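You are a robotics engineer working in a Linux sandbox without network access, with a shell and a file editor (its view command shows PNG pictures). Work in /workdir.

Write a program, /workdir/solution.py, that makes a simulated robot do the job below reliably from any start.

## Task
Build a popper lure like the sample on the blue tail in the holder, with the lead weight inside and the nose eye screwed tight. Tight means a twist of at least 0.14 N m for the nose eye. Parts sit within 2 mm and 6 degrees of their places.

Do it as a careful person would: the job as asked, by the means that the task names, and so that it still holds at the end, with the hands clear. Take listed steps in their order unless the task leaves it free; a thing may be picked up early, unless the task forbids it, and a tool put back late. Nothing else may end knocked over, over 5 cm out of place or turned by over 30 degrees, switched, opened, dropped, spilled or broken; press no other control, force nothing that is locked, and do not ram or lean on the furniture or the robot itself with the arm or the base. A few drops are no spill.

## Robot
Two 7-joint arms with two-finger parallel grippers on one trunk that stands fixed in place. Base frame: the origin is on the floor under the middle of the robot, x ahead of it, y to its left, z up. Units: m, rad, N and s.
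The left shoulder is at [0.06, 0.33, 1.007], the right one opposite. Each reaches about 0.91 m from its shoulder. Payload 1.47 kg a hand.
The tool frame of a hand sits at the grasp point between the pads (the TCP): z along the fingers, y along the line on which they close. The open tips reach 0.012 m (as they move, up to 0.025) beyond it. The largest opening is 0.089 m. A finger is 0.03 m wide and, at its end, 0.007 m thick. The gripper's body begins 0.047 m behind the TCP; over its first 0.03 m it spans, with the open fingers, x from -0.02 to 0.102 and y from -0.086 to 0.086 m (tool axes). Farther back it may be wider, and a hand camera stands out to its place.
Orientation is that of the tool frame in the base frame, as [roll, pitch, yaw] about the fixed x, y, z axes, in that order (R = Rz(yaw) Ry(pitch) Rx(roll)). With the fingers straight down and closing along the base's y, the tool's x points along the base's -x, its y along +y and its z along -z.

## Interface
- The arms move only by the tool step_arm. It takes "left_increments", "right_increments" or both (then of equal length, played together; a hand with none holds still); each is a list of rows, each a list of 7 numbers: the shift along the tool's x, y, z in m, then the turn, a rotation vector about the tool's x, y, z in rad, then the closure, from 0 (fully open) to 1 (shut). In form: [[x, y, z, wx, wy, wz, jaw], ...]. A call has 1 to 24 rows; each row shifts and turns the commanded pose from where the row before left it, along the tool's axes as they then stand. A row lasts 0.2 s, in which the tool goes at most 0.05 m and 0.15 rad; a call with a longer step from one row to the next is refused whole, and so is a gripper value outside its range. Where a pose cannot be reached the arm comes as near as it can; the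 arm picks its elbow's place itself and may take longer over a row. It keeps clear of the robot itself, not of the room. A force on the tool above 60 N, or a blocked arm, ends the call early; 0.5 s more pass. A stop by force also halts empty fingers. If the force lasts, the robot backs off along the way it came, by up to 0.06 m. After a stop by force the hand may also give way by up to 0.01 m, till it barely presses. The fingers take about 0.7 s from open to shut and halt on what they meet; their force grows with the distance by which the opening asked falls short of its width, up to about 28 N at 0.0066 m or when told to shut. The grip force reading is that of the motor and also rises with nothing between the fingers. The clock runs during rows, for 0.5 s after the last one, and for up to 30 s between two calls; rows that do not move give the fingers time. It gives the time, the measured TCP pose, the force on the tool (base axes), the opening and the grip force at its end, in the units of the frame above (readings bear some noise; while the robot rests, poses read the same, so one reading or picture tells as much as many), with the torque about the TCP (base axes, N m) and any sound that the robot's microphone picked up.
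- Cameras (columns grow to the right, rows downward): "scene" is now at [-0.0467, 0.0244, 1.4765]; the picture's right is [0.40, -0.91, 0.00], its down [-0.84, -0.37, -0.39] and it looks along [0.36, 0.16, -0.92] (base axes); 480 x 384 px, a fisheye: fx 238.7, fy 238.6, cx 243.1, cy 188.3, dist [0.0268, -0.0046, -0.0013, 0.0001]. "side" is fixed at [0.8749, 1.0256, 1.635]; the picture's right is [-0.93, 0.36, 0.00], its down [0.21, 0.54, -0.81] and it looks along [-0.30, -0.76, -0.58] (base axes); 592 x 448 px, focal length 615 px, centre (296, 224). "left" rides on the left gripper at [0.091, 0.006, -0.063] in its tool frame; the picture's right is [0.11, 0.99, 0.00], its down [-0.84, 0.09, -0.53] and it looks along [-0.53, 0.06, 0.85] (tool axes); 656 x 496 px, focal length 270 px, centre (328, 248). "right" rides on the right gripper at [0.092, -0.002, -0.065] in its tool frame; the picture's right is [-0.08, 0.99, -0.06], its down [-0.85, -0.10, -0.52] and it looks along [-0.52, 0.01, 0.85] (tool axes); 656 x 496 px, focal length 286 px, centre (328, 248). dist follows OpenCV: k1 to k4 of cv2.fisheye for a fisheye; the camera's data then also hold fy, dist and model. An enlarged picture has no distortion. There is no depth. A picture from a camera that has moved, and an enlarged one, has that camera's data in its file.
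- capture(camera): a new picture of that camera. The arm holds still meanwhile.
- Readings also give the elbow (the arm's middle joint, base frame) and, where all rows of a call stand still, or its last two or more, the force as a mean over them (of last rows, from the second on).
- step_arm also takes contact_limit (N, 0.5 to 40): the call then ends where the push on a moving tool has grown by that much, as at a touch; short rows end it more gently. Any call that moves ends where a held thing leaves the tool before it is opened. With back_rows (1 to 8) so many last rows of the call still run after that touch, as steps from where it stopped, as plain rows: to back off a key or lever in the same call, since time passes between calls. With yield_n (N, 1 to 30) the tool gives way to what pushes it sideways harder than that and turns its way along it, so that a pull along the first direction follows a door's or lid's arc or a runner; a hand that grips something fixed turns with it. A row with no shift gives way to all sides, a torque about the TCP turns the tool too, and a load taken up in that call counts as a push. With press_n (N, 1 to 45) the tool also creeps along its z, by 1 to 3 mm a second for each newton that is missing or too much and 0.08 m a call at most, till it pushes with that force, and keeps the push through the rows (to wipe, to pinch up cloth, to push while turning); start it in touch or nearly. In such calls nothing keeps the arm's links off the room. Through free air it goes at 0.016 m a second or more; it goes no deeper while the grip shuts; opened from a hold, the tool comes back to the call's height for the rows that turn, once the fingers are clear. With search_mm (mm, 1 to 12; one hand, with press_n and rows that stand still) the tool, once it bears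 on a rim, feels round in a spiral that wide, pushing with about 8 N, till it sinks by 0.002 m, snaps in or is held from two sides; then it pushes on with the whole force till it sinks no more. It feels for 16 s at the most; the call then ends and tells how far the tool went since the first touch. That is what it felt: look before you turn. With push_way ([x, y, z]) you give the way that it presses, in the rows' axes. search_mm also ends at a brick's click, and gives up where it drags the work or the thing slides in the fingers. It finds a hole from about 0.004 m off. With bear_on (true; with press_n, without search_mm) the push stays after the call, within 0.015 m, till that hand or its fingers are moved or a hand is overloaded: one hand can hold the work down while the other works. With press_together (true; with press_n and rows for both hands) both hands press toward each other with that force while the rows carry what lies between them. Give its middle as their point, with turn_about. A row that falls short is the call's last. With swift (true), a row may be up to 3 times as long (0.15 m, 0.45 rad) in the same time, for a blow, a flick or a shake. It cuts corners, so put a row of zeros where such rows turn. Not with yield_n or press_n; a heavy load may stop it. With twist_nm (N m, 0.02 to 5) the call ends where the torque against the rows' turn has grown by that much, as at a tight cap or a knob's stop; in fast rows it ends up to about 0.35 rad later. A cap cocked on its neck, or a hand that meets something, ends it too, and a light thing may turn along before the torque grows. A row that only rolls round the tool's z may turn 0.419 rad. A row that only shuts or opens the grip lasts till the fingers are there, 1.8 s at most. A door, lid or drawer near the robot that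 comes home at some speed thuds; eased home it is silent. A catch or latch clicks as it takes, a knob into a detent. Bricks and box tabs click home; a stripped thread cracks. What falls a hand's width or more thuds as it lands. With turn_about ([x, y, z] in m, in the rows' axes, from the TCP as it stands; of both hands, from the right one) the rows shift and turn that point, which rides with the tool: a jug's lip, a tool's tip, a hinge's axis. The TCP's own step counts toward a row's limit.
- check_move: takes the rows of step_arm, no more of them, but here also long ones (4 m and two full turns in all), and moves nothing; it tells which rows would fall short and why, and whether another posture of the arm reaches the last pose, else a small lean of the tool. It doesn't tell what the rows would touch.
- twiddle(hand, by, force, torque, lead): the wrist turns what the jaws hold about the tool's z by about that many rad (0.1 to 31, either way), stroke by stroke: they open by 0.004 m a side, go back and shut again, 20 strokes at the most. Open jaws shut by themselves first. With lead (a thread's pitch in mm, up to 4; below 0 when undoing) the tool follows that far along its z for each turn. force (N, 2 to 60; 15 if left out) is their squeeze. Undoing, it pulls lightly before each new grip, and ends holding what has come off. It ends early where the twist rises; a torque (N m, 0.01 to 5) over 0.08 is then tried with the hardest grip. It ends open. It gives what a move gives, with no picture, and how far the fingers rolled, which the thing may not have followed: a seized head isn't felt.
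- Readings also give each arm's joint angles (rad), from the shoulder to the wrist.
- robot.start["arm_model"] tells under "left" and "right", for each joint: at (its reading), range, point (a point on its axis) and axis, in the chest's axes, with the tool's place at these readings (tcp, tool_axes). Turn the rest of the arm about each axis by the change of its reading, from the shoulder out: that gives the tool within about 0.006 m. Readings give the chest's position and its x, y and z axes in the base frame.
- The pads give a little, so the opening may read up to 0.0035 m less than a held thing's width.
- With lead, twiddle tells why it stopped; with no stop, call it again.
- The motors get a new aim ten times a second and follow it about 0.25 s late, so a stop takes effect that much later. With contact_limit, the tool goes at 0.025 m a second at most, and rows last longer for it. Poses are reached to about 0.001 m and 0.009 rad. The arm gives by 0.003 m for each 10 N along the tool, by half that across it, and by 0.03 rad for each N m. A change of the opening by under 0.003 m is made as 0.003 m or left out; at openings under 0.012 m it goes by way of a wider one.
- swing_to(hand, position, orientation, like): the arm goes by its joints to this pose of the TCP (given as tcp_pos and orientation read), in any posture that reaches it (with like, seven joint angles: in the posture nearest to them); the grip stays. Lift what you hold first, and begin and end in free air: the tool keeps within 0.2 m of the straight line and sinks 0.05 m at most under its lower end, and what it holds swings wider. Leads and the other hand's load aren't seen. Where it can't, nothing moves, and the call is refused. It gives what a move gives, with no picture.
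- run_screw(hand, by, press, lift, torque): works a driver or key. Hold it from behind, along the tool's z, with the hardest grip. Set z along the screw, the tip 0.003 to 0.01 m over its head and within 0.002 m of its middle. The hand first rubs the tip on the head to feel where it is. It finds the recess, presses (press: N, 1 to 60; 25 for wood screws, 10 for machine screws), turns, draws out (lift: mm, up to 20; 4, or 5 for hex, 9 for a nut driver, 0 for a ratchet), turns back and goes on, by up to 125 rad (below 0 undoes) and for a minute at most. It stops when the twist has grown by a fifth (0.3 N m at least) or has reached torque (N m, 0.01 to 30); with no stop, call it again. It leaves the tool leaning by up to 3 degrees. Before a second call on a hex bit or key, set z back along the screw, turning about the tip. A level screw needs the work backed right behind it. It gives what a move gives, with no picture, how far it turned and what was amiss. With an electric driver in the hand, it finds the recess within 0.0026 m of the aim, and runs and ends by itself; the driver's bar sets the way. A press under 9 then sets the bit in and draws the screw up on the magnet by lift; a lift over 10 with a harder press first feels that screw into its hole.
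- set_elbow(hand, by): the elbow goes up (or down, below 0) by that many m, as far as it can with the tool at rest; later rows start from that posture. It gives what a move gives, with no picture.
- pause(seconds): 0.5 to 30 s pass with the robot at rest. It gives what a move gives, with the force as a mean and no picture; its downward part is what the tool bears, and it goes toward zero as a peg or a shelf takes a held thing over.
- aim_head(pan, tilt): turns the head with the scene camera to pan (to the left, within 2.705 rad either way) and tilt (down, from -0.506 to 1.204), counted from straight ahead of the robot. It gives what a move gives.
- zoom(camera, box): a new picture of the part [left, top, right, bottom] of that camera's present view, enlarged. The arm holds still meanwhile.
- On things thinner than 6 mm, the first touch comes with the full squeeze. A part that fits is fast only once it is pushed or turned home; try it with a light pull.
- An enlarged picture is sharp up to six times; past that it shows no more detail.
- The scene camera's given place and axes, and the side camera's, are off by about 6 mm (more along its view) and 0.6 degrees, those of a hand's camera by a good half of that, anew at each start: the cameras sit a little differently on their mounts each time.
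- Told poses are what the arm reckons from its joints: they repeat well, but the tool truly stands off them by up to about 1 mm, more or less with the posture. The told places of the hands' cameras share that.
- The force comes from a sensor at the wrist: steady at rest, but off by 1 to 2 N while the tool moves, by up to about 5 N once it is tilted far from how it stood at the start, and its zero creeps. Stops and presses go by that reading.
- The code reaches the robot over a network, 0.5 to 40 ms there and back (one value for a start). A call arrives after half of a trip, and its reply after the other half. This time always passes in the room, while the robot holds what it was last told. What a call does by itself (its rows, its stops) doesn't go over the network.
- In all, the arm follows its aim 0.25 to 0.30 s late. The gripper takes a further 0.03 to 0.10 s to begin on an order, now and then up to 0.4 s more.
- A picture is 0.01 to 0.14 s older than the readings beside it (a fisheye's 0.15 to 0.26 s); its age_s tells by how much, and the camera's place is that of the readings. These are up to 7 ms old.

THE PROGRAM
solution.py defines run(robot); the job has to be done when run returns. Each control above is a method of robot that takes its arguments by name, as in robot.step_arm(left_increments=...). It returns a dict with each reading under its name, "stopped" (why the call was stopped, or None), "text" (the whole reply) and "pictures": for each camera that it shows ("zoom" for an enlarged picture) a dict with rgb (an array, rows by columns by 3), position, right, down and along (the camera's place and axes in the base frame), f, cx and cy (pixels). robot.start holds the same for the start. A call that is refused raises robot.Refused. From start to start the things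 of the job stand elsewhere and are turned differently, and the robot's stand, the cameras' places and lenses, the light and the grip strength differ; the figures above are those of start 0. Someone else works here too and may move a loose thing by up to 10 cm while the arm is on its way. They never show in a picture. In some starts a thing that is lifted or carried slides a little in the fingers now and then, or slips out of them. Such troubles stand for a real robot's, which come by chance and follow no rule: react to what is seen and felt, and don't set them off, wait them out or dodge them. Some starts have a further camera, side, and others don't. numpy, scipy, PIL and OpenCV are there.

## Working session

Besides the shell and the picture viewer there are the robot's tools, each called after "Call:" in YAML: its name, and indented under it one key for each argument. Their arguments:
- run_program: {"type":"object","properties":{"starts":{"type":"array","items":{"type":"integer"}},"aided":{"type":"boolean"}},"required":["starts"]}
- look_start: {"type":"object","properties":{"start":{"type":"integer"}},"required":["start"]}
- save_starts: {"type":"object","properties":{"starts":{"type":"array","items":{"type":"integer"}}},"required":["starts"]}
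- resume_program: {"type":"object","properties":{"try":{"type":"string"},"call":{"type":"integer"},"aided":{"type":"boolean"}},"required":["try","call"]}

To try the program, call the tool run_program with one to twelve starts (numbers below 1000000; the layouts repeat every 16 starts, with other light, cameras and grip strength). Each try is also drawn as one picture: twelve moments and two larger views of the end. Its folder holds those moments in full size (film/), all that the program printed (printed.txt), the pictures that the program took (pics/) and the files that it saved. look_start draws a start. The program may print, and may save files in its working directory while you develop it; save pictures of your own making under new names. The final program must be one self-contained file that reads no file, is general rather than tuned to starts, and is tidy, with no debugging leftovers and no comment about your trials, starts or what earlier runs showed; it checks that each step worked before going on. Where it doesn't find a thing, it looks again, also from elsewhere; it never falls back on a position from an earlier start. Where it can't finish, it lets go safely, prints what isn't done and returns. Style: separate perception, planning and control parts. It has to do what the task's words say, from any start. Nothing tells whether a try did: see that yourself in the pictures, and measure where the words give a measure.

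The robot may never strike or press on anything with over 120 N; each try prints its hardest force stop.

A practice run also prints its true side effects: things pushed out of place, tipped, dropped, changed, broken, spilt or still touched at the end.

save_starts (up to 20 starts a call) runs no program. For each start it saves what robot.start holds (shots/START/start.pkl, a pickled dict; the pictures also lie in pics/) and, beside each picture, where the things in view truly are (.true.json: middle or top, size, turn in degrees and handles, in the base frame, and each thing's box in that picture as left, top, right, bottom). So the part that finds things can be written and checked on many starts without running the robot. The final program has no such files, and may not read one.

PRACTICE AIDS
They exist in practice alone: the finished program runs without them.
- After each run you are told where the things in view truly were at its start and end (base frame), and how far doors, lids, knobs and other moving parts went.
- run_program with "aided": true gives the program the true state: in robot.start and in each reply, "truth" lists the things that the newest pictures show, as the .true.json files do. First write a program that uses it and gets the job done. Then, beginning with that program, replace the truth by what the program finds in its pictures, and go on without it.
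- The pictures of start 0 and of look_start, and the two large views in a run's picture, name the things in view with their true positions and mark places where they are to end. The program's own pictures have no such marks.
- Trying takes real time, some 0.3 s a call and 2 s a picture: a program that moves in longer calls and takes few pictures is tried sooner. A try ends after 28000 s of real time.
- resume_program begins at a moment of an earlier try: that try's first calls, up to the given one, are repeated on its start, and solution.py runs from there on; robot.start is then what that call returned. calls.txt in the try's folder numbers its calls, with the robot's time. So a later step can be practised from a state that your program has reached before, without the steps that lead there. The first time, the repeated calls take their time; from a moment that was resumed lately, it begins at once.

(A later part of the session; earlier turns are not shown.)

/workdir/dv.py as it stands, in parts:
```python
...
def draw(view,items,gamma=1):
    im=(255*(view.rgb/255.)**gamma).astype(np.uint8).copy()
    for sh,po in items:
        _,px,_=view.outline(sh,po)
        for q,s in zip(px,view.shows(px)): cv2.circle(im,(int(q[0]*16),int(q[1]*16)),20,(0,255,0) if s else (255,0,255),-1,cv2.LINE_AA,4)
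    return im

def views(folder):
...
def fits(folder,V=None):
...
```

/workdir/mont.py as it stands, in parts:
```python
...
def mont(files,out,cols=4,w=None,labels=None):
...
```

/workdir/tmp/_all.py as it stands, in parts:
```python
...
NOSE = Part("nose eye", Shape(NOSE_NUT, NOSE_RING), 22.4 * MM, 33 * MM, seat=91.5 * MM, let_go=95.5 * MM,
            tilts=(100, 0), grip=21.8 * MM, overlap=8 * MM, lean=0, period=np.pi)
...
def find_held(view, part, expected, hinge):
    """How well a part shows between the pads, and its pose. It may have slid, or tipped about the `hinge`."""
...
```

Call:
run_program:
  starts: [177,178,179,180,181,182,183,184,185,186,187,188]

```text
start 177: the program ran to its end; ended at 677 s after 416 calls; force stops 0; side effects: none; picture: runs/028_start177/film.png
truly, at the start (base frame, m): lead weight middle [0.703, 0.148, 0.803], turned -109.0 degrees; white lure body middle [0.637, 0.184, 0.816], turned -162.0 degrees; silver hook collar middle [0.621, 0.088, 0.797], turned -102.0 degrees; red lure head middle [0.59, -0.01, 0.817], turned -119.0 degrees; nose eye middle [0.572, -0.084, 0.798], turned 79.0 degrees
truly, at the end (base frame, m): lead weight middle [0.696, 0.042, 0.865], turned -111.0 degrees; white lure body middle [0.697, 0.042, 0.889], turned 170.0 degrees; silver hook collar middle [0.696, 0.037, 0.915], turned -90.0 degrees; red lure head middle [0.696, 0.042, 0.943], turned -90.0 degrees; nose eye middle [0.697, 0.042, 0.975], turned 37.0 degrees; blue lure tail middle [0.697, 0.042, 0.881], turned -91.0 degrees; lure sample middle [0.787, 0.032, 0.818], turned -84.0 degrees; tackle drawer middle [0.735, 0.164, 0.674], slid to 0.0 (shut 0.0, open 0.32); blue tub lid middle [0.933, 0.144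, 0.85], turned -94.0 degrees; white rinse tub middle [0.933, 0.144, 0.823], turned -94.0 degrees; measuring jug middle [0.96, -0.043, 0.866], turned 143.0 degrees; nail brush middle [0.876, 0.334, 0.81], turned -33.0 degrees
truly, parts that move: tackle drawer slides from 0 (shut) to 320 (open) mm: 0 at the start, 0 to 0 on the way, 0 at the end
The lure is built and its nose eye is tight.

start 178: the program ran to its end; ended at 784 s after 494 calls; force stops 0; side effects: none; picture: runs/028_start178/film.png
truly, at the start (base frame, m): lead weight middle [0.713, 0.147, 0.811], turned 79.0 degrees; white lure body middle [0.581, -0.16, 0.824], turned 137.0 degrees; silver hook collar middle [0.672, 0.086, 0.805], turned -172.0 degrees; red lure head middle [0.655, -0.154, 0.825], turned -21.0 degrees; nose eye middle [0.575, 0.045, 0.806], turned -31.0 degrees; blue lure tail middle [0.686, -0.022, 0.889], turned -88.0 degrees
truly, at the end (base frame, m): lead weight middle [0.686, -0.021, 0.873], turned 63.0 degrees; white lure body middle [0.686, -0.021, 0.897], turned -146.0 degrees; silver hook collar middle [0.686, -0.026, 0.923], turned -89.0 degrees; red lure head middle [0.686, -0.021, 0.951], turned -89.0 degrees; nose eye middle [0.686, -0.022, 0.983], turned -21.0 degrees; blue lure tail middle [0.686, -0.021, 0.889], turned -90.0 degrees; lure sample middle [0.779, -0.022, 0.826], turned -90.0 degrees; tackle drawer middle [0.723, 0.101, 0.682], slid to 0.0 (shut 0.0, open 0.32); blue tub lid middle [0.932, 0.117, 0.858], turned -87.0 degrees; white rinse tub middle [0.932, 0.117, 0.831], turned -87.0 degrees; measuring jug middle [0.962, -0.074, 0.874], turned 129.0 degrees
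truly, parts that move: tackle drawer slides from 0 (shut) to 320 (open) mm: 0 at the start, 0 to 0 on the way, 0 at the end
Setback with the hook collar: the fingers did not get hold of it.
The lure is built and its nose eye is tight.

start 179: the program ran to its end; ended at 661 s after 415 calls; force stops 0; side effects: none; picture: runs/028_start179/film.png
truly, at the start (base frame, m): lead weight middle [0.511, 0.235, 0.811], turned 0.0 degrees; white lure body middle [0.537, 0.082, 0.824], turned -58.0 degrees; silver hook collar middle [0.612, 0.156, 0.805], turned 178.0 degrees; red lure head middle [0.593, 0.268, 0.825], turned -13.0 degrees; nose eye middle [0.544, -0.077, 0.806], turned 40.0 degrees; blue lure tail middle [0.639, 0.073, 0.889], turned -88.0 degrees; lure sample middle [0.727, 0.086, 0.826], turned -78.0 degrees
truly, at the end (base frame, m): lead weight middle [0.639, 0.072, 0.873], turned -14.0 degrees; white lure body middle [0.639, 0.072, 0.897], turned -89.0 degrees; silver hook collar middle [0.639, 0.068, 0.923], turned -90.0 degrees; red lure head middle [0.639, 0.072, 0.951], turned -89.0 degrees; nose eye middle [0.639, 0.072, 0.983], turned 61.0 degrees; blue lure tail middle [0.639, 0.072, 0.889], turned -90.0 degrees; lure sample middle [0.727, 0.086, 0.826], turned -78.0 degrees; tackle drawer middle [0.635, 0.194, 0.682], slid to 0.0398 (shut 0.0, open 0.32); measuring jug middle [0.864, 0.023, 0.874], turned 101.0 degrees; blue tub lid middle [0.863, 0.217, 0.858], turned -88.0 degrees; white rinse tub middle [0.863, 0.217, 0.831], turned -88.0 degrees
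truly, parts that move: tackle drawer slides from 0 (shut) to 320 (open) mm: 39.8 at the start, 39.8 to 39.8 on the way, 39.8 at the end; tool drawer slides from 0 (shut) to 320 (open) mm: 0 at the start, 0 to 0 on the way, 0 at the end
The lure is built and its nose eye is tight.

start 180: the program ran to its end; ended at 690 s after 415 calls; force stops 0; side effects: none; picture: runs/028_start180/film.png
truly, at the start (base frame, m): lead weight middle [0.526, 0.161, 0.806], turned 103.0 degrees; white lure body middle [0.637, -0.129, 0.819], turned 49.0 degrees; silver hook collar middle [0.574, 0.039, 0.8], turned 10.0 degrees; red lure head middle [0.514, -0.177, 0.82], turned -52.0 degrees; nose eye middle [0.584, 0.092, 0.801], turned -167.0 degrees; blue lure tail middle [0.62, -0.065, 0.884], turned -93.0 degrees
truly, at the end (base frame, m): lead weight middle [0.62, -0.065, 0.868], turned 80.0 degrees; white lure body middle [0.62, -0.065, 0.892], turned 18.0 degrees; silver hook collar middle [0.619, -0.069, 0.918], turned -97.0 degrees; red lure head middle [0.62, -0.065, 0.946], turned 83.0 degrees; nose eye middle [0.62, -0.065, 0.978], turned 57.0 degrees; blue lure tail middle [0.62, -0.065, 0.884], turned -96.0 degrees; lure sample middle [0.724, -0.056, 0.821], turned -90.0 degrees; tackle drawer middle [0.64, 0.056, 0.677], slid to 0.0284 (shut 0.0, open 0.32); blue tub lid middle [0.852, 0.064, 0.853], turned -75.0 degrees; white rinse tub middle [0.852, 0.064, 0.826], turned -75.0 degrees; measuring jug middle [0.911, -0.17, 0.869], turned 130.0 degrees
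truly, parts that move: tackle drawer slides from 0 (shut) to 320 (open) mm: 28.4 at the start, 28.4 to 28.4 on the way, 28.4 at the end; tool drawer slides from 0 (shut) to 320 (open) mm: 50.1 at the start, 50.1 to 50.1 on the way, 50.1 at the end
The lure is built and its nose eye is tight.

start 181: the program ran to its end; ended at 755 s after 464 calls; force stops 0; side effects: none; picture: runs/028_start181/film.png
truly, at the start (base frame, m): lead weight middle [0.514, 0.032, 0.801], turned -34.0 degrees; white lure body middle [0.506, 0.135, 0.814], turned -46.0 degrees; silver hook collar middle [0.623, 0.262, 0.795], turned 102.0 degrees; red lure head middle [0.552, 0.215, 0.815], turned -38.0 degrees; nose eye middle [0.642, -0.049, 0.796], turned 76.0 degrees; blue lure tail middle [0.619, 0.081, 0.879], turned -83.0 degrees
truly, at the end (base frame, m): lead weight middle [0.62, 0.081, 0.863], turned -30.0 degrees; white lure body middle [0.619, 0.081, 0.887], turned 127.0 degrees; silver hook collar middle [0.62, 0.076, 0.913], turned -85.0 degrees; red lure head middle [0.62, 0.081, 0.941], turned -84.0 degrees; nose eye middle [0.619, 0.081, 0.972], turned 6.0 degrees; blue lure tail middle [0.619, 0.081, 0.879], turned -86.0 degrees; lure sample middle [0.718, 0.094, 0.816], turned -80.0 degrees; tackle drawer middle [0.646, 0.207, 0.672], slid to 0.0 (shut 0.0, open 0.32); blue tub lid middle [0.846, 0.239, 0.848], turned -92.0 degrees; measuring jug middle [0.883, 0.04, 0.864], turned 109.0 degrees; white rinse tub middle [0.846, 0.239, 0.821], turned -92.0 degrees; nail brush middle [0.784, 0.398, 0.808], turned -35.0 degrees
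truly, parts that move: tackle drawer slides from 0 (shut) to 320 (open) mm: 0 at the start, 0 to 0 on the way, 0 at the end; tool drawer slides from 0 (shut) to 320 (open) mm: 0 at the start, 0 to 0 on the way, 0 at the end
Setback with the nose eye: it slipped out of the fingers.
The lure is built and its nose eye is tight.

start 182: the program ran to its end; ended at 757 s after 482 calls; force stops 0; side effects: none; picture: runs/028_start182/film.png
truly, at the start (base frame, m): lead weight middle [0.519, 0.081, 0.809], turned 120.0 degrees; white lure body middle [0.529, -0.015, 0.822], turned 11.0 degrees; silver hook collar middle [0.528, 0.207, 0.803], turned 84.0 degrees; red lure head middle [0.66, 0.254, 0.823], turned 2.0 degrees; nose eye middle [0.545, 0.045, 0.804], turned -153.0 degrees; blue lure tail middle [0.629, 0.06, 0.887], turned -86.0 degrees; lure sample middle [0.716, 0.095, 0.824], turned -77.0 degrees
truly, at the end (base frame, m): lead weight middle [0.629, 0.06, 0.871], turned 126.0 degrees; white lure body middle [0.629, 0.061, 0.895], turned 2.0 degrees; silver hook collar middle [0.63, 0.056, 0.921], turned -87.0 degrees; red lure head middle [0.629, 0.061, 0.949], turned -86.0 degrees; nose eye middle [0.63, 0.06, 0.981], turned 60.0 degrees; blue lure tail middle [0.63, 0.06, 0.887], turned -88.0 degrees; lure sample middle [0.716, 0.095, 0.824], turned -77.0 degrees; tackle drawer middle [0.662, 0.185, 0.68], slid to 0.0 (shut 0.0, open 0.32); blue tub lid middle [0.842, 0.219, 0.856], turned -90.0 degrees; white rinse tub middle [0.842, 0.219, 0.829], turned -90.0 degrees; measuring jug middle [0.921, 0.011, 0.872], turned 91.0 degrees
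truly, parts that move: tackle drawer slides from 0 (shut) to 320 (open) mm: 0 at the start, 0 to 0 on the way, 0 at the end; degreaser bottle trigger turns from 0 (shut) to 20 (open) degrees: -0 at the start, -0 to -0 on the way, -0 at the end
The lure is built and its nose eye is tight.

start 183: the program ran to its end; ended at 800 s after 503 calls; force stops 0; side effects: none; picture: runs/028_start183/film.png
truly, at the start (base frame, m): lead weight middle [0.58, 0.038, 0.802], turned -28.0 degrees; white lure body middle [0.637, -0.052, 0.814], turned -128.0 degrees; silver hook collar middle [0.571, 0.172, 0.796], turned -111.0 degrees; red lure head middle [0.636, 0.207, 0.816], turned 88.0 degrees; nose eye middle [0.535, 0.041, 0.797], turned -156.0 degrees; blue lure tail middle [0.652, 0.072, 0.88], turned -89.0 degrees
truly, at the end (base frame, m): lead weight middle [0.652, 0.073, 0.864], turned -30.0 degrees; white lure body middle [0.653, 0.073, 0.887], turned -131.0 degrees; silver hook collar middle [0.653, 0.068, 0.914], turned -89.0 degrees; red lure head middle [0.652, 0.073, 0.942], turned 91.0 degrees; nose eye middle [0.652, 0.073, 0.973], turned 44.0 degrees; blue lure tail middle [0.652, 0.073, 0.88], turned -91.0 degrees; lure sample middle [0.732, 0.067, 0.817], turned -88.0 degrees; tackle drawer middle [0.691, 0.195, 0.673], slid to 0.0 (shut 0.0, open 0.32); measuring jug middle [0.896, -0.022, 0.864], turned 150.0 degrees; blue tub lid middle [0.896, 0.218, 0.849], turned -93.0 degrees; white rinse tub middle [0.896, 0.218, 0.822], turned -93.0 degrees
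truly, parts that move: tackle drawer slides from 0 (shut) to 320 (open) mm: 0 at the start, 0 to 0 on the way, 0 at the end
Setback with the nose eye: it is not to be seen.
The lure is built and its nose eye is tight.

start 184: the program ran to its end; ended at 764 s after 494 calls; force stops 0; side effects: none; picture: runs/028_start184/film.png
truly, at the start (base frame, m): lead weight middle [0.608, 0.325, 0.816], turned 130.0 degrees; white lure body middle [0.664, 0.014, 0.829], turned -178.0 degrees; silver hook collar middle [0.578, 0.202, 0.81], turned 178.0 degrees; red lure head middle [0.564, 0.019, 0.83], turned 22.0 degrees; nose eye middle [0.696, -0.049, 0.811], turned -68.0 degrees
truly, at the end (base frame, m): lead weight middle [0.654, 0.094, 0.878], turned 101.0 degrees; white lure body middle [0.654, 0.094, 0.902], turned 136.0 degrees; silver hook collar middle [0.654, 0.089, 0.928], turned -92.0 degrees; red lure head middle [0.654, 0.094, 0.956], turned -92.0 degrees; nose eye middle [0.654, 0.093, 0.988], turned -18.0 degrees; blue lure tail middle [0.654, 0.093, 0.894], turned -90.0 degrees; lure sample middle [0.743, 0.094, 0.831], turned -90.0 degrees; tackle drawer middle [0.691, 0.216, 0.687], slid to 0.0 (shut 0.0, open 0.32); measuring jug middle [0.883, 0.038, 0.879], turned 149.0 degrees; blue tub lid middle [0.9, 0.24, 0.863], turned -97.0 degrees; white rinse tub middle [0.9, 0.24, 0.836], turned -97.0 degrees
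truly, parts that move: tackle drawer slides from 0 (shut) to 320 (open) mm: 0 at the start, 0 to 0 on the way, 0 at the end; tool drawer slides from 0 (shut) to 320 (open) mm: 0 at the start, 0 to 0 on the way, 0 at the end
Setback with the hook collar: it is no longer where it was.
The lure is built and its nose eye is tight.

start 185: the program ran to its end; ended at 686 s after 430 calls; force stops 0; side effects: none; picture: runs/028_start185/film.png
truly, at the start (base frame, m): lead weight middle [0.71, 0.236, 0.8], turned 3.0 degrees; white lure body middle [0.619, 0.034, 0.813], turned -94.0 degrees; silver hook collar middle [0.705, 0.049, 0.794], turned 169.0 degrees; red lure head middle [0.642, 0.26, 0.814], turned -88.0 degrees; nose eye middle [0.651, 0.337, 0.795], turned 111.0 degrees; blue lure tail middle [0.714, 0.135, 0.879], turned -86.0 degrees
truly, at the end (base frame, m): lead weight middle [0.714, 0.135, 0.862], turned 11.0 degrees; white lure body middle [0.714, 0.135, 0.886], turned -88.0 degrees; silver hook collar middle [0.714, 0.13, 0.912], turned -89.0 degrees; red lure head middle [0.714, 0.134, 0.94], turned -89.0 degrees; nose eye middle [0.714, 0.135, 0.972], turned 110.0 degrees; blue lure tail middle [0.714, 0.135, 0.878], turned -88.0 degrees; lure sample middle [0.819, 0.125, 0.815], turned -84.0 degrees; tackle drawer middle [0.746, 0.259, 0.671], slid to 0.0 (shut 0.0, open 0.32); blue tub lid middle [0.934, 0.285, 0.847], turned -86.0 degrees; white rinse tub middle [0.934, 0.285, 0.82], turned -86.0 degrees; measuring jug middle [1.001, 0.099, 0.863], turned 116.0 degrees
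truly, parts that move: tackle drawer slides from 0 (shut) to 320 (open) mm: 0 at the start, 0 to 0 on the way, 0 at the end; tool drawer slides from 0 (shut) to 320 (open) mm: 40 at the start, 40 to 40 on the way, 40 at the end
The lure is built and its nose eye is tight.

start 186: the program ran to its end; ended at 737 s after 447 calls; force stops 0; side effects: none; picture: runs/028_start186/film.png
truly, at the start (base frame, m): lead weight middle [0.68, -0.24, 0.81], turned -138.0 degrees; white lure body middle [0.617, 0.159, 0.823], turned 127.0 degrees; silver hook collar middle [0.603, -0.037, 0.804], turned -75.0 degrees; red lure head middle [0.712, 0.066, 0.824], turned 10.0 degrees; nose eye middle [0.642, -0.131, 0.805], turned 153.0 degrees
truly, at the end (base frame, m): lead weight middle [0.707, -0.106, 0.872], turned -130.0 degrees; white lure body middle [0.707, -0.106, 0.896], turned 105.0 degrees; silver hook collar middle [0.707, -0.111, 0.922], turned -96.0 degrees; red lure head middle [0.708, -0.105, 0.95], turned -93.0 degrees; nose eye middle [0.707, -0.106, 0.981], turned 44.0 degrees; blue lure tail middle [0.707, -0.106, 0.888], turned -96.0 degrees; lure sample middle [0.798, -0.075, 0.825], turned -82.0 degrees; tackle drawer middle [0.756, 0.013, 0.681], slid to 0.0 (shut 0.0, open 0.32); blue tub lid middle [0.945, 0.015, 0.857], turned -93.0 degrees; measuring jug middle [0.954, -0.199, 0.873], turned 87.0 degrees; white rinse tub middle [0.945, 0.015, 0.83], turned -93.0 degrees; nail brush middle [0.938, 0.16, 0.817], turned 9.0 degrees
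truly, parts that move: tackle drawer slides from 0 (shut) to 320 (open) mm: 0 at the start, 0 to 0 on the way, 0 at the end; tool drawer slides from 0 (shut) to 320 (open) mm: 0 at the start, 0 to 0 on the way, 0 at the end
The lure is built and its nose eye is tight.

start 187: the program ran to its end; ended at 1023 s after 635 calls; force stops 0; side effects: none; picture: runs/028_start187/film.png
truly, at the start (base frame, m): lead weight middle [0.706, 0.138, 0.803], turned 154.0 degrees; white lure body middle [0.683, -0.061, 0.815], turned -57.0 degrees; silver hook collar middle [0.698, 0.202, 0.797], turned 151.0 degrees; red lure head middle [0.6, -0.05, 0.817], turned 135.0 degrees; nose eye middle [0.642, 0.09, 0.797], turned 67.0 degrees
truly, at the end (base frame, m): lead weight middle [0.71, 0.045, 0.865], turned 165.0 degrees; white lure body middle [0.71, 0.045, 0.888], turned -36.0 degrees; silver hook collar middle [0.71, 0.041, 0.915], turned -94.0 degrees; red lure head middle [0.71, 0.045, 0.942], turned -95.0 degrees; nose eye middle [0.71, 0.045, 0.974], turned 57.0 degrees; blue lure tail middle [0.71, 0.045, 0.881], turned -96.0 degrees; lure sample middle [0.813, 0.033, 0.818], turned -91.0 degrees; tackle drawer middle [0.758, 0.164, 0.674], slid to 0.0 (shut 0.0, open 0.32); blue tub lid middle [0.967, 0.143, 0.85], turned -70.0 degrees; white rinse tub middle [0.967, 0.143, 0.823], turned -70.0 degrees; measuring jug middle [0.987, -0.063, 0.865], turned 96.0 degrees
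truly, parts that move: tackle drawer slides from 0 (shut) to 320 (open) mm: 0 at the start, 0 to 0 on the way, 0 at the end; degreaser bottle trigger turns from 0 (shut) to 20 (open) degrees: -0 at the start, -0 to -0 on the way, -0 at the end
Setback with the white body: the fingers did not get hold of it.
Setback with the red head: it slipped out of the fingers.
Setback with the nose eye: it slipped out of the fingers.
Setback with the nose eye: it slipped out of the fingers.
Setback with the nose eye: it slipped out of the fingers.
Setback with the nose eye: no grip on it leads to the wire.
Setback with the nose eye: it slipped out of the fingers.
The lure is built and its nose eye is tight.

start 188: the program ran to its end; ended at 806 s after 514 calls; force stops 0; side effects: none; picture: runs/028_start188/film.png
truly, at the start (base frame, m): lead weight middle [0.724, -0.093, 0.814], turned -70.0 degrees; white lure body middle [0.593, 0.181, 0.827], turned 93.0 degrees; silver hook collar middle [0.654, 0.281, 0.808], turned 172.0 degrees; red lure head middle [0.607, 0.125, 0.828], turned 87.0 degrees; nose eye middle [0.613, -0.028, 0.809], turned 25.0 degrees; blue lure tail middle [0.666, 0.033, 0.893], turned -88.0 degrees
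truly, at the end (base frame, m): lead weight middle [0.666, 0.033, 0.876], turned -69.0 degrees; white lure body middle [0.666, 0.032, 0.9], turned 122.0 degrees; silver hook collar middle [0.666, 0.028, 0.926], turned -89.0 degrees; red lure head middle [0.666, 0.033, 0.954], turned 89.0 degrees; nose eye middle [0.666, 0.033, 0.986], turned -26.0 degrees; blue lure tail middle [0.666, 0.033, 0.892], turned -90.0 degrees; lure sample middle [0.765, 0.066, 0.829], turned -89.0 degrees; tackle drawer middle [0.643, 0.154, 0.685], slid to 0.0596 (shut 0.0, open 0.32); measuring jug middle [0.92, 0.009, 0.877], turned 166.0 degrees; blue tub lid middle [0.915, 0.188, 0.861], turned -77.0 degrees; white rinse tub middle [0.915, 0.188, 0.834], turned -77.0 degrees; nail brush middle [0.843, 0.331, 0.821], turned 23.0 degrees
truly, parts that move: tackle drawer slides from 0 (shut) to 320 (open) mm: 59.6 at the start, 59.6 to 59.6 on the way, 59.6 at the end; drive head switch turns from 0 (shut) to 48 (open) degrees: -0 at the start, -0 to -0 on the way, -0 at the end; tool drawer slides from 0 (shut) to 320 (open) mm: 0 at the start, 0 to 0 on the way, 0 at the end
Setback with the lead weight: it slipped out of the fingers.
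The lure is built and its nose eye is tight.
```

```bash
cd /workdir; n=$(grep -n "PRINT" runs/028_start183/log.txt | head -1 | cut -d: -f1); sed -n "$((n-75)),$((n+3))p" runs/028_start183/log.txt | grep -v "   J" | grep -v pause | cut -c1-210
```

```text
223 t296.2 step_ l 8 rows [-127.3   -2.9   45.5    0.   645.8    0. ]  -> p [540.   72.  928.8] F [-1.0, 0.7, 0.9] T [0.0, 0.09, -0.08] w88.8 g 0.1  
225 zoom {'camera': 'left', 'box': [216, 66, 418, 219]}
# 225 find_threaded v225 red head P([652.1  72.2 917.9] yaw-88.9 tilt0.0) => [0.703, P([652.5  72.1 917.9] yaw91.6 tilt0.0)] 0.2s
# 225 transfer  nose eye => T(L P([528.7  52.6 817.1] yaw114.5 tilt180.0) -> P([630.4  65.9 986.3] yaw-163.9 tilt80.0) wire=True) 2.1s
226 t300.6 step_ l 3 rows [109.9   0.  -35.7   0.    0.    0. ]  -> p [ 539.7   72.9 1044.1] F [-0.5, 1.0, 1.0] T [-0.04, 0.12, -0.11] w88.8 g 0.1  
227 t302.2 step_ l 5 rows [  18.5    2.9   -7.5    0.  -645.8    0. ]  -> p [ 543.6   69.5 1064.9] F [0.3, 0.0, 0.9] T [0.03, 0.09, 0.02] w88.8 g 0.0  
228 t305.9 step_ l 16 rows [  -19.     -1.8    -1.6   591.9  -610.1 -1877.4]  -> p [ 528.6   52.8 1058.6] F [0.4, -0.7, -0.1] T [0.13, 0.05, 0.0] w88.8 g 0.1  
229 t307.7 step_ l 6 rows [  0.    0.  187.1   0.    0.    0. ]  -> p [528.9  52.5 872. ] F [-0.7, -0.5, 0.3] T [0.08, -0.11, 0.01] w34.0 g 0.1  
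231 zoom {'camera': 'left', 'box': [251, 212, 389, 316]}
# 231 find_resting v231 nose eye P([540.9  25.8 799.4] yaw-155.5 tilt100.0) 0.008 => [0.695, P([541.8  25.4 799.4] yaw-156.3 tilt100.0)] 0.3s
232 t309.8 step_ l 1 rows [-0.8  1.   0.   0.   0.  14.7]  -> p [529.6  52.6 872.3] F [-0.2, -0.3, 0.1] T [0.07, -0.03, 0.0] w34.0 g 0.0  
233 t312.9 step_ l 11 rows [ 0.1  0.  55.   0.   0.   0. ] {'contact_limit': 4} -> p [530.1  53.  816.6] F [0.1, -0.7, 0.2] T [0.08, -0.01, 0.0] w34.0 g 0.0 stopped in row 11 (left hand): the force on the tool 
# 233 lower => -0.001 0.0s
234 t314.0 step_ l 2 rows [0. 0. 0. 0. 0. 0.]  -> p [530.3  53.1 817.1] F [0.5, -0.1, 1.1] T [0.1, -0.05, 0.01] w22.4 g 27.1  
235 t319.7 step_ l 24 rows [  54.    54.5  -56.  -438.9  987.7  816. ]  -> p [586.9  59.6 901.7] F [-0.2, 1.0, 0.8] T [-0.2, 0.07, -0.06] w22.4 g 28.1  
236 t325.0 step_ l 24 rows [  96.8   22.6  -28.  -705.1  756.2  149. ]  -> p [ 630.    64.  1009.6] F [-2.7, 1.6, 2.6] T [-0.06, 0.45, -0.31] w22.4 g 27.6  
238 zoom {'camera': 'left', 'box': [233, 273, 407, 405]}
# 238 find_held v238 nose eye P([651.5  70.9 983. ] yaw106.0 tilt0.3) [ 275.1 -961.4   -1.5] => [0.469, P([655.1  71.3 978.3] yaw105.7 tilt4.8)] 0.5s
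239 zoom {'camera': 'left', 'box': [264, 354, 374, 436]}
# 239 find_tip v239 [652.1  72.2 964.9] => [1.000, [652.3  72.4 964.9]] 0.0s
240 t327.6 step_ l 2 rows [-2.3 -0.4 -6.6  4.3 78.8  6.6]  -> p [ 624.4   62.6 1006.3] F [-2.6, 1.4, 2.9] T [-0.06, 0.52, -0.26] w22.4 g 26.9  
241 t329.6 step_ l 7 rows [-16.    0.1  -4.    0.    0.    0. ] {'contact_limit': 3} -> p [624.4  62.7 989.5] F [-2.5, 1.4, 3.2] T [-0.07, 0.56, -0.26] w22.4 g 27.8  
# 241 lower => 0.000 0.0s
242 t330.7 step_ l 2 rows [0. 0. 0. 0. 0. 0.]  -> p [624.4  62.7 989.5] F [-2.5, 1.4, 3.2] T [-0.07, 0.53, -0.25] w34.0 g 0.1  {'heard': 'thud'}
243 t332.1 step_ l 4 rows [127.5  -0.8  32.5   0.    0.    0. ]  -> p [ 624.6   63.1 1122.2] F [-2.9, 1.4, 3.4] T [-0.07, 0.58, -0.28] w34.0 g 0.0  
244 t334.5 step_ l 9 rows [    0.      0.      0.     -2.3 -1209.3    -6.1]  -> p [ 624.1   62.6 1121.2] F [0.7, 0.0, 0.3] T [0.0, 0.1, 0.04] w34.0 g 0.1  
245 t335.8 step_ l 3 rows [ -97.1  -20.5    1.6 -164.6    0.   235.2]  -> p [ 543.1   68.  1065. ] F [0.4, 0.1, 0.1] T [0.0, 0.05, 0.01] w34.0 g 0.0  
246 t336.9 swing l   -> p [ 543.3   69.6 1063.2] F [0.0, 0.0, 0.1] T [0.01, 0.01, 0.02] w34.0 g 0.0  
247 t339.9 step_ l 8 rows [-127.3   -2.9   45.5    0.   645.8    0. ]  -> p [540.1  72.  929.3] F [-0.8, 0.9, 1.0] T [-0.03, 0.11, -0.1] w88.8 g 0.2  
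249 zoom {'camera': 'left', 'box': [228, 17, 402, 149]}
# 249 find_threaded v249 nose eye P([652.1  72.2 956.4] yaw-88.9 tilt0.0) => [0.000, P([652.   75.6 953. ] yaw2.9 tilt0.3)] 0.4s
250 t343.2 step_ l 3 rows [109.9   0.  -35.7   0.    0.    0. ]  -> p [ 540.2   71.7 1043.4] F [-1.1, 0.8, 1.1] T [-0.03, 0.1, -0.1] w88.8 g 0.1  
251 t344.8 step_ l 5 rows [  18.5    2.9   -7.5    0.  -645.8    0. ]  -> p [ 543.4   68.9 1063.4] F [0.5, 0.0, 0.2] T [-0.01, 0.08, 0.01] w88.8 g 0.0  
252 t345.9 step_ l 3 rows [  -1.    35.4   -0.7  200.2    0.  -285.9]  -> p [ 546.6   33.7 1063.8] F [0.9, 0.3, 0.0] T [-0.03, 0.09, 0.01] w88.8 g 0.1  
253 t348.2 step_ l 8 rows [-124.9    0.    48.4    0.   645.8    0. ]  -> p [546.   33.6 927.8] F [-0.9, 1.4, 1.3] T [-0.11, 0.14, -0.19] w88.8 g 0.2  
255 zoom {'camera': 'left', 'box': [227, 12, 402, 145]}
# 255 find_threaded v255 nose eye P([652.1  72.2 956.4] yaw-88.9 tilt0.0) => [0.321, P([652.1  72.5 957.4] yaw20.9 tilt0.0)] 0.4s
256 t350.9 step_ l 3 rows [109.9   0.  -35.7   0.    0.    0. ]  -> p [ 546.7   34.4 1043.3] F [-0.6, 1.2, 1.1] T [-0.1, 0.11, -0.16] w88.8 g 0.1  
257 t352.5 step_ l 5 rows [  16.5    0.   -10.6    0.  -645.8    0. ]  -> p [ 546.4   33.7 1063.3] F [-0.1, 0.4, 0.1] T [-0.04, 0.0, -0.03] w88.8 g 0.1  
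258 t353.6 step_ l 3 rows [   1.9   38.8    1.3  200.2    0.  -286. ]  -> p [ 566.6   -0.  1064. ] F [0.8, -0.1, 0.4] T [0.01, 0.11, 0.06] w88.8 g 0.1  
259 t355.8 step_ l 8 rows [-124.9   -0.1   48.4    0.   645.8    0. ]  -> p [566.3   0.1 928.2] F [-0.6, 1.6, 1.8] T [-0.22, 0.16, -0.23] w88.8 g 0.1  
261 zoom {'camera': 'left', 'box': [228, 14, 404, 146]}
# 261 find_threaded v261 nose eye P([652.1  72.2 956.4] yaw-88.9 tilt0.0) => [0.309, P([650.2  74.4 969. ] yaw36.9 tilt0.1)] 0.4s
# PRINT 261 Setback with the nose eye: it is not to be seen.
262 t358.5 step_ l 3 rows [109.9   0.  -35.7   0.    0.    0. ]  -> p [ 566.    -0.4 1043.7] F [-0.7, 1.3, 1.7] T [-0.2, 0.14, -0.18] w88.8 g 0.0  
263 t360.8 step_ l 5 rows [  16.5    0.   -10.6    0.  -645.8    0. ]  -> p [ 566.1   -0.2 1064.3] F [0.3, 0.4, -0.1] T [-0.04, 0.04, 0.01] w88.8 g 0.0  
```

```bash
cd /workdir && grep -E "^# .*(PRINT|transfer|find_held|find_threaded)" runs/028_start187/log.txt | cut -c1-230; PYTHONPATH=$PYTHONPATH:. python3 tmp/slips.py '028' | cut -c1-200
```

```text
# 90 transfer  lead weight => T(L P([704.3 141.5 828.6] yaw-60.0 tilt142.0) -> P([708.3  47.5 898.6] yaw-48.5 tilt142.0) wire=True) 0.8s
# 100 find_held v100 lead weight P([699.9  57.4 983.7] yaw11.5 tilt0.0) [-749.3 -662.2   -1.3] => [0.647, P([700.1  57.4 983. ] yaw11.5 tilt0.4)] 0.4s
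# 112 find_threaded v112 lead weight P([710.8  44.7 854.9] yaw-93.5 tilt0.0) => [0.671, P([711.   44.7 855. ] yaw-93.5 tilt0.2)] 0.0s
# 112 transfer  white body => T(L P([683.6 -60.1 849.6] yaw-30.0 tilt155.0) -> P([709.5  45.1 924.6] yaw-18.5 tilt155.0) wire=True) 0.9s
# PRINT 121 Setback with the white body: the fingers did not get hold of it.
# 135 transfer  white body => T(R P([728.8 -92.8 849.6] yaw15.0 tilt155.0) -> P([709.6  44.1 924.6] yaw26.5 tilt155.0) wire=True) 1.0s
# 148 find_held v148 white body P([682.9  31.  983.9] yaw11.6 tilt0.3) [ 450.6 -892.7   -9.6] => [0.831, P([683.   30.4 984. ] yaw11.6 tilt0.3)] 0.5s
# 159 find_threaded v159 white body P([710.9  44.7 866.5] yaw-93.5 tilt0.0) => [0.774, P([710.5  44.9 866.6] yaw-93.5 tilt0.1)] 0.1s
# 159 transfer  hook collar => T(L P([702.6 197.6 820.8] yaw-30.6 tilt155.0) -> P([712.8  44.1 943.3] yaw-18.5 tilt155.0) wire=True) 1.3s
# 175 find_held v175 hook collar P([681.8  54.4 984.2] yaw161.3 tilt0.1) [-320.7 -947.2   -3.3] => [0.610, P([681.6  54.7 983.9] yaw162.5 tilt1.0)] 0.7s
# 186 find_threaded v186 hook collar P([710.8  44.7 910.9] yaw-93.5 tilt0.0) => [0.683, P([710.9  45.3 910.9] yaw162.0 tilt0.2)] 1.2s
# 203 find_threaded v203 hook collar P([710.8  44.7 910.9] yaw-93.5 tilt0.0) => [0.702, P([710.5  44.7 910.6] yaw-107.3 tilt0.3)] 1.1s
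# 221 find_threaded v221 hook collar P([710.8  44.7 910.9] yaw-93.5 tilt0.0) => [0.729, P([710.5  44.9 910.9] yaw-92.0 tilt0.3)] 1.2s
# 221 transfer  red head => T(L P([599.1 -50.  850.3] yaw-30.0 tilt155.0) -> P([709.   45.3 978.3] yaw-18.5 tilt155.0) wire=True) 1.0s
# PRINT 231 Setback with the red head: it slipped out of the fingers.
# 260 transfer  red head => T(R P([ 599.5 -102.4  825. ] yaw72.8 tilt155.0) -> P([701.5  45.3 971.2] yaw176.5 tilt117.0) wire=True) 2.3s
# 274 find_held v274 red head P([741.6  44.  985. ] yaw86.6 tilt0.4) [ 64.6 997.9   2.6] => [0.536, P([743.9  42.2 986.2] yaw86.6 tilt3.4)] 0.5s
# 280 find_held v280 red head P([742.4  44.  983.6] yaw86.5 tilt0.1) [ 64.7 997.9  -5.4] => [0.622, P([741.5  44.  983.3] yaw86.5 tilt1.6)] 0.6s
# 286 find_held v286 red head P([743.2  43.3 984. ] yaw86.8 tilt0.1) [ 59.8 998.1 -16.8] => [0.712, P([742.9  43.1 984.7] yaw86.8 tilt0.2)] 0.5s
# 299 find_threaded v299 red head P([710.9  44.7 919.5] yaw-93.5 tilt0.0) => [0.729, P([710.5  44.9 919.7] yaw73.3 tilt0.0)] 0.2s
# 315 find_threaded v315 red head P([710.9  44.7 919.5] yaw-93.5 tilt0.0) => [0.725, P([711.1  45.4 919.7] yaw86.9 tilt0.0)] 0.2s
# 315 transfer  nose eye => T(R P([641.   90.9 820.6] yaw-22.8 tilt130.0) -> P([604.4 -76.5 821.1] yaw-22.8 tilt130.0) wire=False) 1.4s
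# 327 transfer  nose eye => T(R P([619.4 -82.8 818.7] yaw-22.8 tilt180.0) -> P([689.5  51.9 987.9] yaw161.5 tilt80.0) wire=True) 1.2s
# PRINT 337 Setback with the nose eye: it slipped out of the fingers.
# 350 transfer  nose eye => T(R P([638.5 -69.5 818.7] yaw-29.0 tilt180.0) -> P([688.4  46.1 987.9] yaw176.5 tilt80.0) wire=True) 1.1s
# PRINT 359 Setback with the nose eye: it slipped out of the fingers.
# 371 transfer  nose eye => T(R P([677.1 -32.  820.6] yaw-12.1 tilt130.0) -> P([603.8 -78.3 820.6] yaw-12.1 tilt130.0) wire=False) 1.2s
# PRINT 379 Setback with the nose eye: it slipped out of the fingers.
# 390 transfer  nose eye => None 0.2s
# PRINT 397 Setback with the nose eye: no grip on it leads to the wire.
# 408 transfer  nose eye => T(R P([659.5 -74.4 821.9] yaw75.5 tilt155.0) -> P([606.1 -81.7 821.9] yaw75.5 tilt155.0) wire=False) 2.1s
# PRINT 418 Setback with the nose eye: it slipped out of the fingers.
# 429 transfer  nose eye => T(R P([644.3 -86.2 818.7] yaw-104.6 tilt180.0) -> P([603.8 -90.5 818.7] yaw-104.6 tilt180.0) wire=False) 5.2s
# 440 transfer  nose eye => T(R P([603.8 -90.5 818.7] yaw-104.6 tilt180.0) -> P([688.4  46.1 987.9] yaw176.5 tilt80.0) wire=True) 1.4s
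# 454 find_held v454 nose eye P([710.9  44.9 984.5] yaw86.7 tilt0.3) [ -60.2 -998.2   -3.7] => [0.702, P([711.5  45.1 984.9] yaw88.9 tilt0.7)] 0.5s
# 464 find_threaded v464 nose eye P([710.9  44.7 958. ] yaw-93.5 tilt0.0) => [0.712, P([711.2  44.8 962.1] yaw-93.3 tilt0.2)] 0.4s
# 602 find_threaded v602 nose eye P([710.9  44.7 958. ] yaw-93.5 tilt0.0) => [0.712, P([711.5  44.9 958.1] yaw79.7 tilt0.3)] 0.3s
# 625 find_threaded v625 nose eye P([710.9  44.7 958. ] yaw-93.5 tilt0.0) => [0.708, P([711.2  45.1 957.8] yaw57.3 tilt0.3)] 0.3s
# PRINT 629 The lure is built and its nose eye is tight.
028 181 260 nose   dt 5.4 moved [ 18. -80. 144.] lean 0 tail 619.1  81.1  src [538.8 206.6 797.9] yaw126.4 tilt100.0 -> (0.726, '[577.8 250.3 797.9] yaw21.0 tilt100.0')
028 187 231 red h  dt 2.6 moved [40. 53. 64.] lean 25 tail 710.8  44.7  src [600.7 -50.7 792.9] yaw0.0 tilt0.0 -> (0.634, '[614.3 -54.8 813.9] yaw-17.2 tilt88.0')
028 187 337 nose   dt 2.1 moved [14. 26. 25.] lean 0 tail 710.8  44.7  src [591.6 -70.  801. ] yaw64.0 tilt100.0 -> (0.601, '[612.7 -55.2 801. ] yaw61.0 tilt100.0')
028 187 359 nose   dt 3.8 moved [22. 52. 52.] lean 0 tail 710.8  44.7  src [612.1 -54.6 801. ] yaw62.6 tilt100.0 -> (0.732, '[666.  -23.9 801. ] yaw62.9 tilt100.0')
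028 187 379 nose  relay dt 1.4 moved [-14. -10.  45.] lean 50 tail 710.8  44.7  src [665.5 -23.6 801. ] yaw63.0 tilt100.0 -> (0.71, '[678.5 -31.4 801. ] yaw66.2 tilt100.0')
028 187 418 nose  relay dt 1.6 moved [-30.  -4.  25.] lean 25 tail 710.8  44.7  src [664.5 -54.3 801. ] yaw-14.3 tilt100.0 -> (0.725, '[651.8 -57.7 801. ] yaw-14.6 tilt100.0')
028 188 97 lead   dt 1.8 moved [-14.  24.  45.] lean 38 tail 666.3  33.3  src [725.  -92.8 805.1] yaw0.0 tilt0.0 -> (0.774, '[712.8 -71.7 805.1] yaw0.0 tilt0.0')
```

```bash
cd /workdir && cat dv.py; cat mont.py; grep -E "^# .*(PRINT|transfer|find_held|find_threaded)" runs/028_start183/log.txt | tail -9 | cut -c1-200
```

```text
import glob,pickle,sys,time
_src=''.join(open(f).read() for f in sorted(glob.glob('/workdir/src/p*.py')))
open('/workdir/tmp/_all.py','w').write(_src)
exec(compile(_src,'/workdir/tmp/_all.py','exec'))
from mont import mont
np.set_printoptions(precision=2,suppress=True,linewidth=200)
def draw(view,items,gamma=1):
    im=(255*(view.rgb/255.)**gamma).astype(np.uint8).copy()
    for sh,po in items:
        _,px,_=view.outline(sh,po)
        for q,s in zip(px,view.shows(px)): cv2.circle(im,(int(q[0]*16),int(q[1]*16)),20,(0,255,0) if s else (255,0,255),-1,cv2.LINE_AA,4)
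    return im

def views(folder):
    out={}
    with open(folder+'/views.pkl','rb') as f:
        while True:
            try:n,side,pic,m,po,w=pickle.load(f)
            except EOFError: break
            pic['rgb']=cv2.imdecode(pic['rgb'],1);po=Pose(**po)
            v=View(pic,Pose(**m)).without([po(box_corners(b)) for b in finger_boxes(w)]);v.n=n;v.side=side;v.tool=po;v.width=w;v.pic=pic;out[n]=v
    return out


def fits(folder,V=None):
    V=V or views(folder);out=[]
    with open(folder+'/fits.pkl','rb') as f:
        while True:
            try:name,a=pickle.load(f)
            except EOFError: break
            out.append((name,[V[x] if k=='view' else Pose(**x) if k=='pose' else PARTS[x] if k=='part' else x for k,x in a]))
    return out

def close(name=None,part=None):
    for f,nm,n,pic,m,po,w,k,pose,rest in pickle.load(open('/workdir/tmp/close.pkl','rb')):
        if name in(None,nm) and part in(None,PARTS[k]):
            pic=dict(pic);pic['rgb']=cv2.imdecode(pic['rgb'],1);po=Pose(**po)
            v=View(pic,Pose(**m)).without([po(box_corners(b)) for b in finger_boxes(w)]);v.n=n;v.tool=po;v.tag='%s:%d'%(f.replace('_start','/'),n)
            yield v,PARTS[k],Pose(**pose),*rest
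import sys
from PIL import Image, ImageDraw
def mont(files,out,cols=4,w=None,labels=None):
    ims=[Image.open(f).convert('RGB') if isinstance(f,str) else Image.fromarray(f) for f in files]
    if w: ims=[i.resize((w,int(i.height*w/i.width)),Image.LANCZOS) for i in ims]
    W=max(i.width for i in ims);H=max(i.height for i in ims)
    rows=(len(ims)+cols-1)//cols
    M=Image.new('RGB',(W*cols,H*rows))
    for k,i in enumerate(ims):
        M.paste(i,((k%cols)*W,(k//cols)*H))
        l=labels[k] if labels else (files[k][-28:] if isinstance(files[k],str) else str(k))
        ImageDraw.Draw(M).text(((k%cols)*W+3,(k//cols)*H+3),str(l),fill=(255,255,0))
    M.save(out)
if __name__=='__main__':
    mont(sys.argv[4:],sys.argv[1],int(sys.argv[2]),int(sys.argv[3]) or None)
# PRINT 261 Setback with the nose eye: it is not to be seen.
# 272 transfer  nose eye => T(R P([608.5  -6.4 818.9] yaw114.6 tilt130.0) -> P([540.9  29.1 818.9] yaw114.6 tilt130.0) wire=False) 1.5s
# 285 transfer  nose eye => T(R P([542.6  30.4 817. ] yaw-50.4 tilt180.0) -> P([629.1  72.1 986.2] yaw-178.9 tilt80.0) wire=True) 1.9s
# 299 find_held v299 nose eye P([651.4  72.3 982.2] yaw91.2 tilt0.2) [  22.8 -999.7   -2.5] => [0.672, P([651.4  72.3 982.8] yaw89.1 tilt0.5)] 0.6s
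# 310 find_threaded v310 nose eye P([651.7  72.6 956.2] yaw-88.9 tilt0.0) => [0.705, P([652.6  72.3 960.1] yaw-89.1 tilt0.2)] 0.3s
# 448 find_threaded v448 nose eye P([651.7  72.6 956.2] yaw-88.9 tilt0.0) => [0.713, P([652.6  72.3 956. ] yaw83.3 tilt0.3)] 0.4s
# 472 find_threaded v472 nose eye P([651.7  72.6 956.2] yaw-88.9 tilt0.0) => [0.684, P([652.4  72.8 955.9] yaw56.9 tilt0.1)] 0.3s
# 493 find_threaded v493 nose eye P([651.7  72.6 956.2] yaw-88.9 tilt0.0) => [0.682, P([652.4  72.5 955.9] yaw43.6 tilt0.2)] 0.3s
# PRINT 497 The lure is built and its nose eye is tight.
```

```bash
cd /workdir && cat > tmp/q1.py <<'E'
from dv import *
f='runs/028_start183';V=views(f);F=fits(f,V)
ims=[];lab=[]
for name,a in F:
    if name=='find_held' and a[1] is NOSE:
        m,p=find_held(*a);v=a[0]
        ims+= [v.rgb,draw(v,[(NOSE.shape,p)])];lab+=[v.n,'%.2f'%m]
mont(ims,'tmp/m.png',2,600,lab)
E
PYTHONPATH=$PYTHONPATH:. OMP_NUM_THREADS=1 timeout 200 python3 tmp/q1.py
```

```text
(no output)
```

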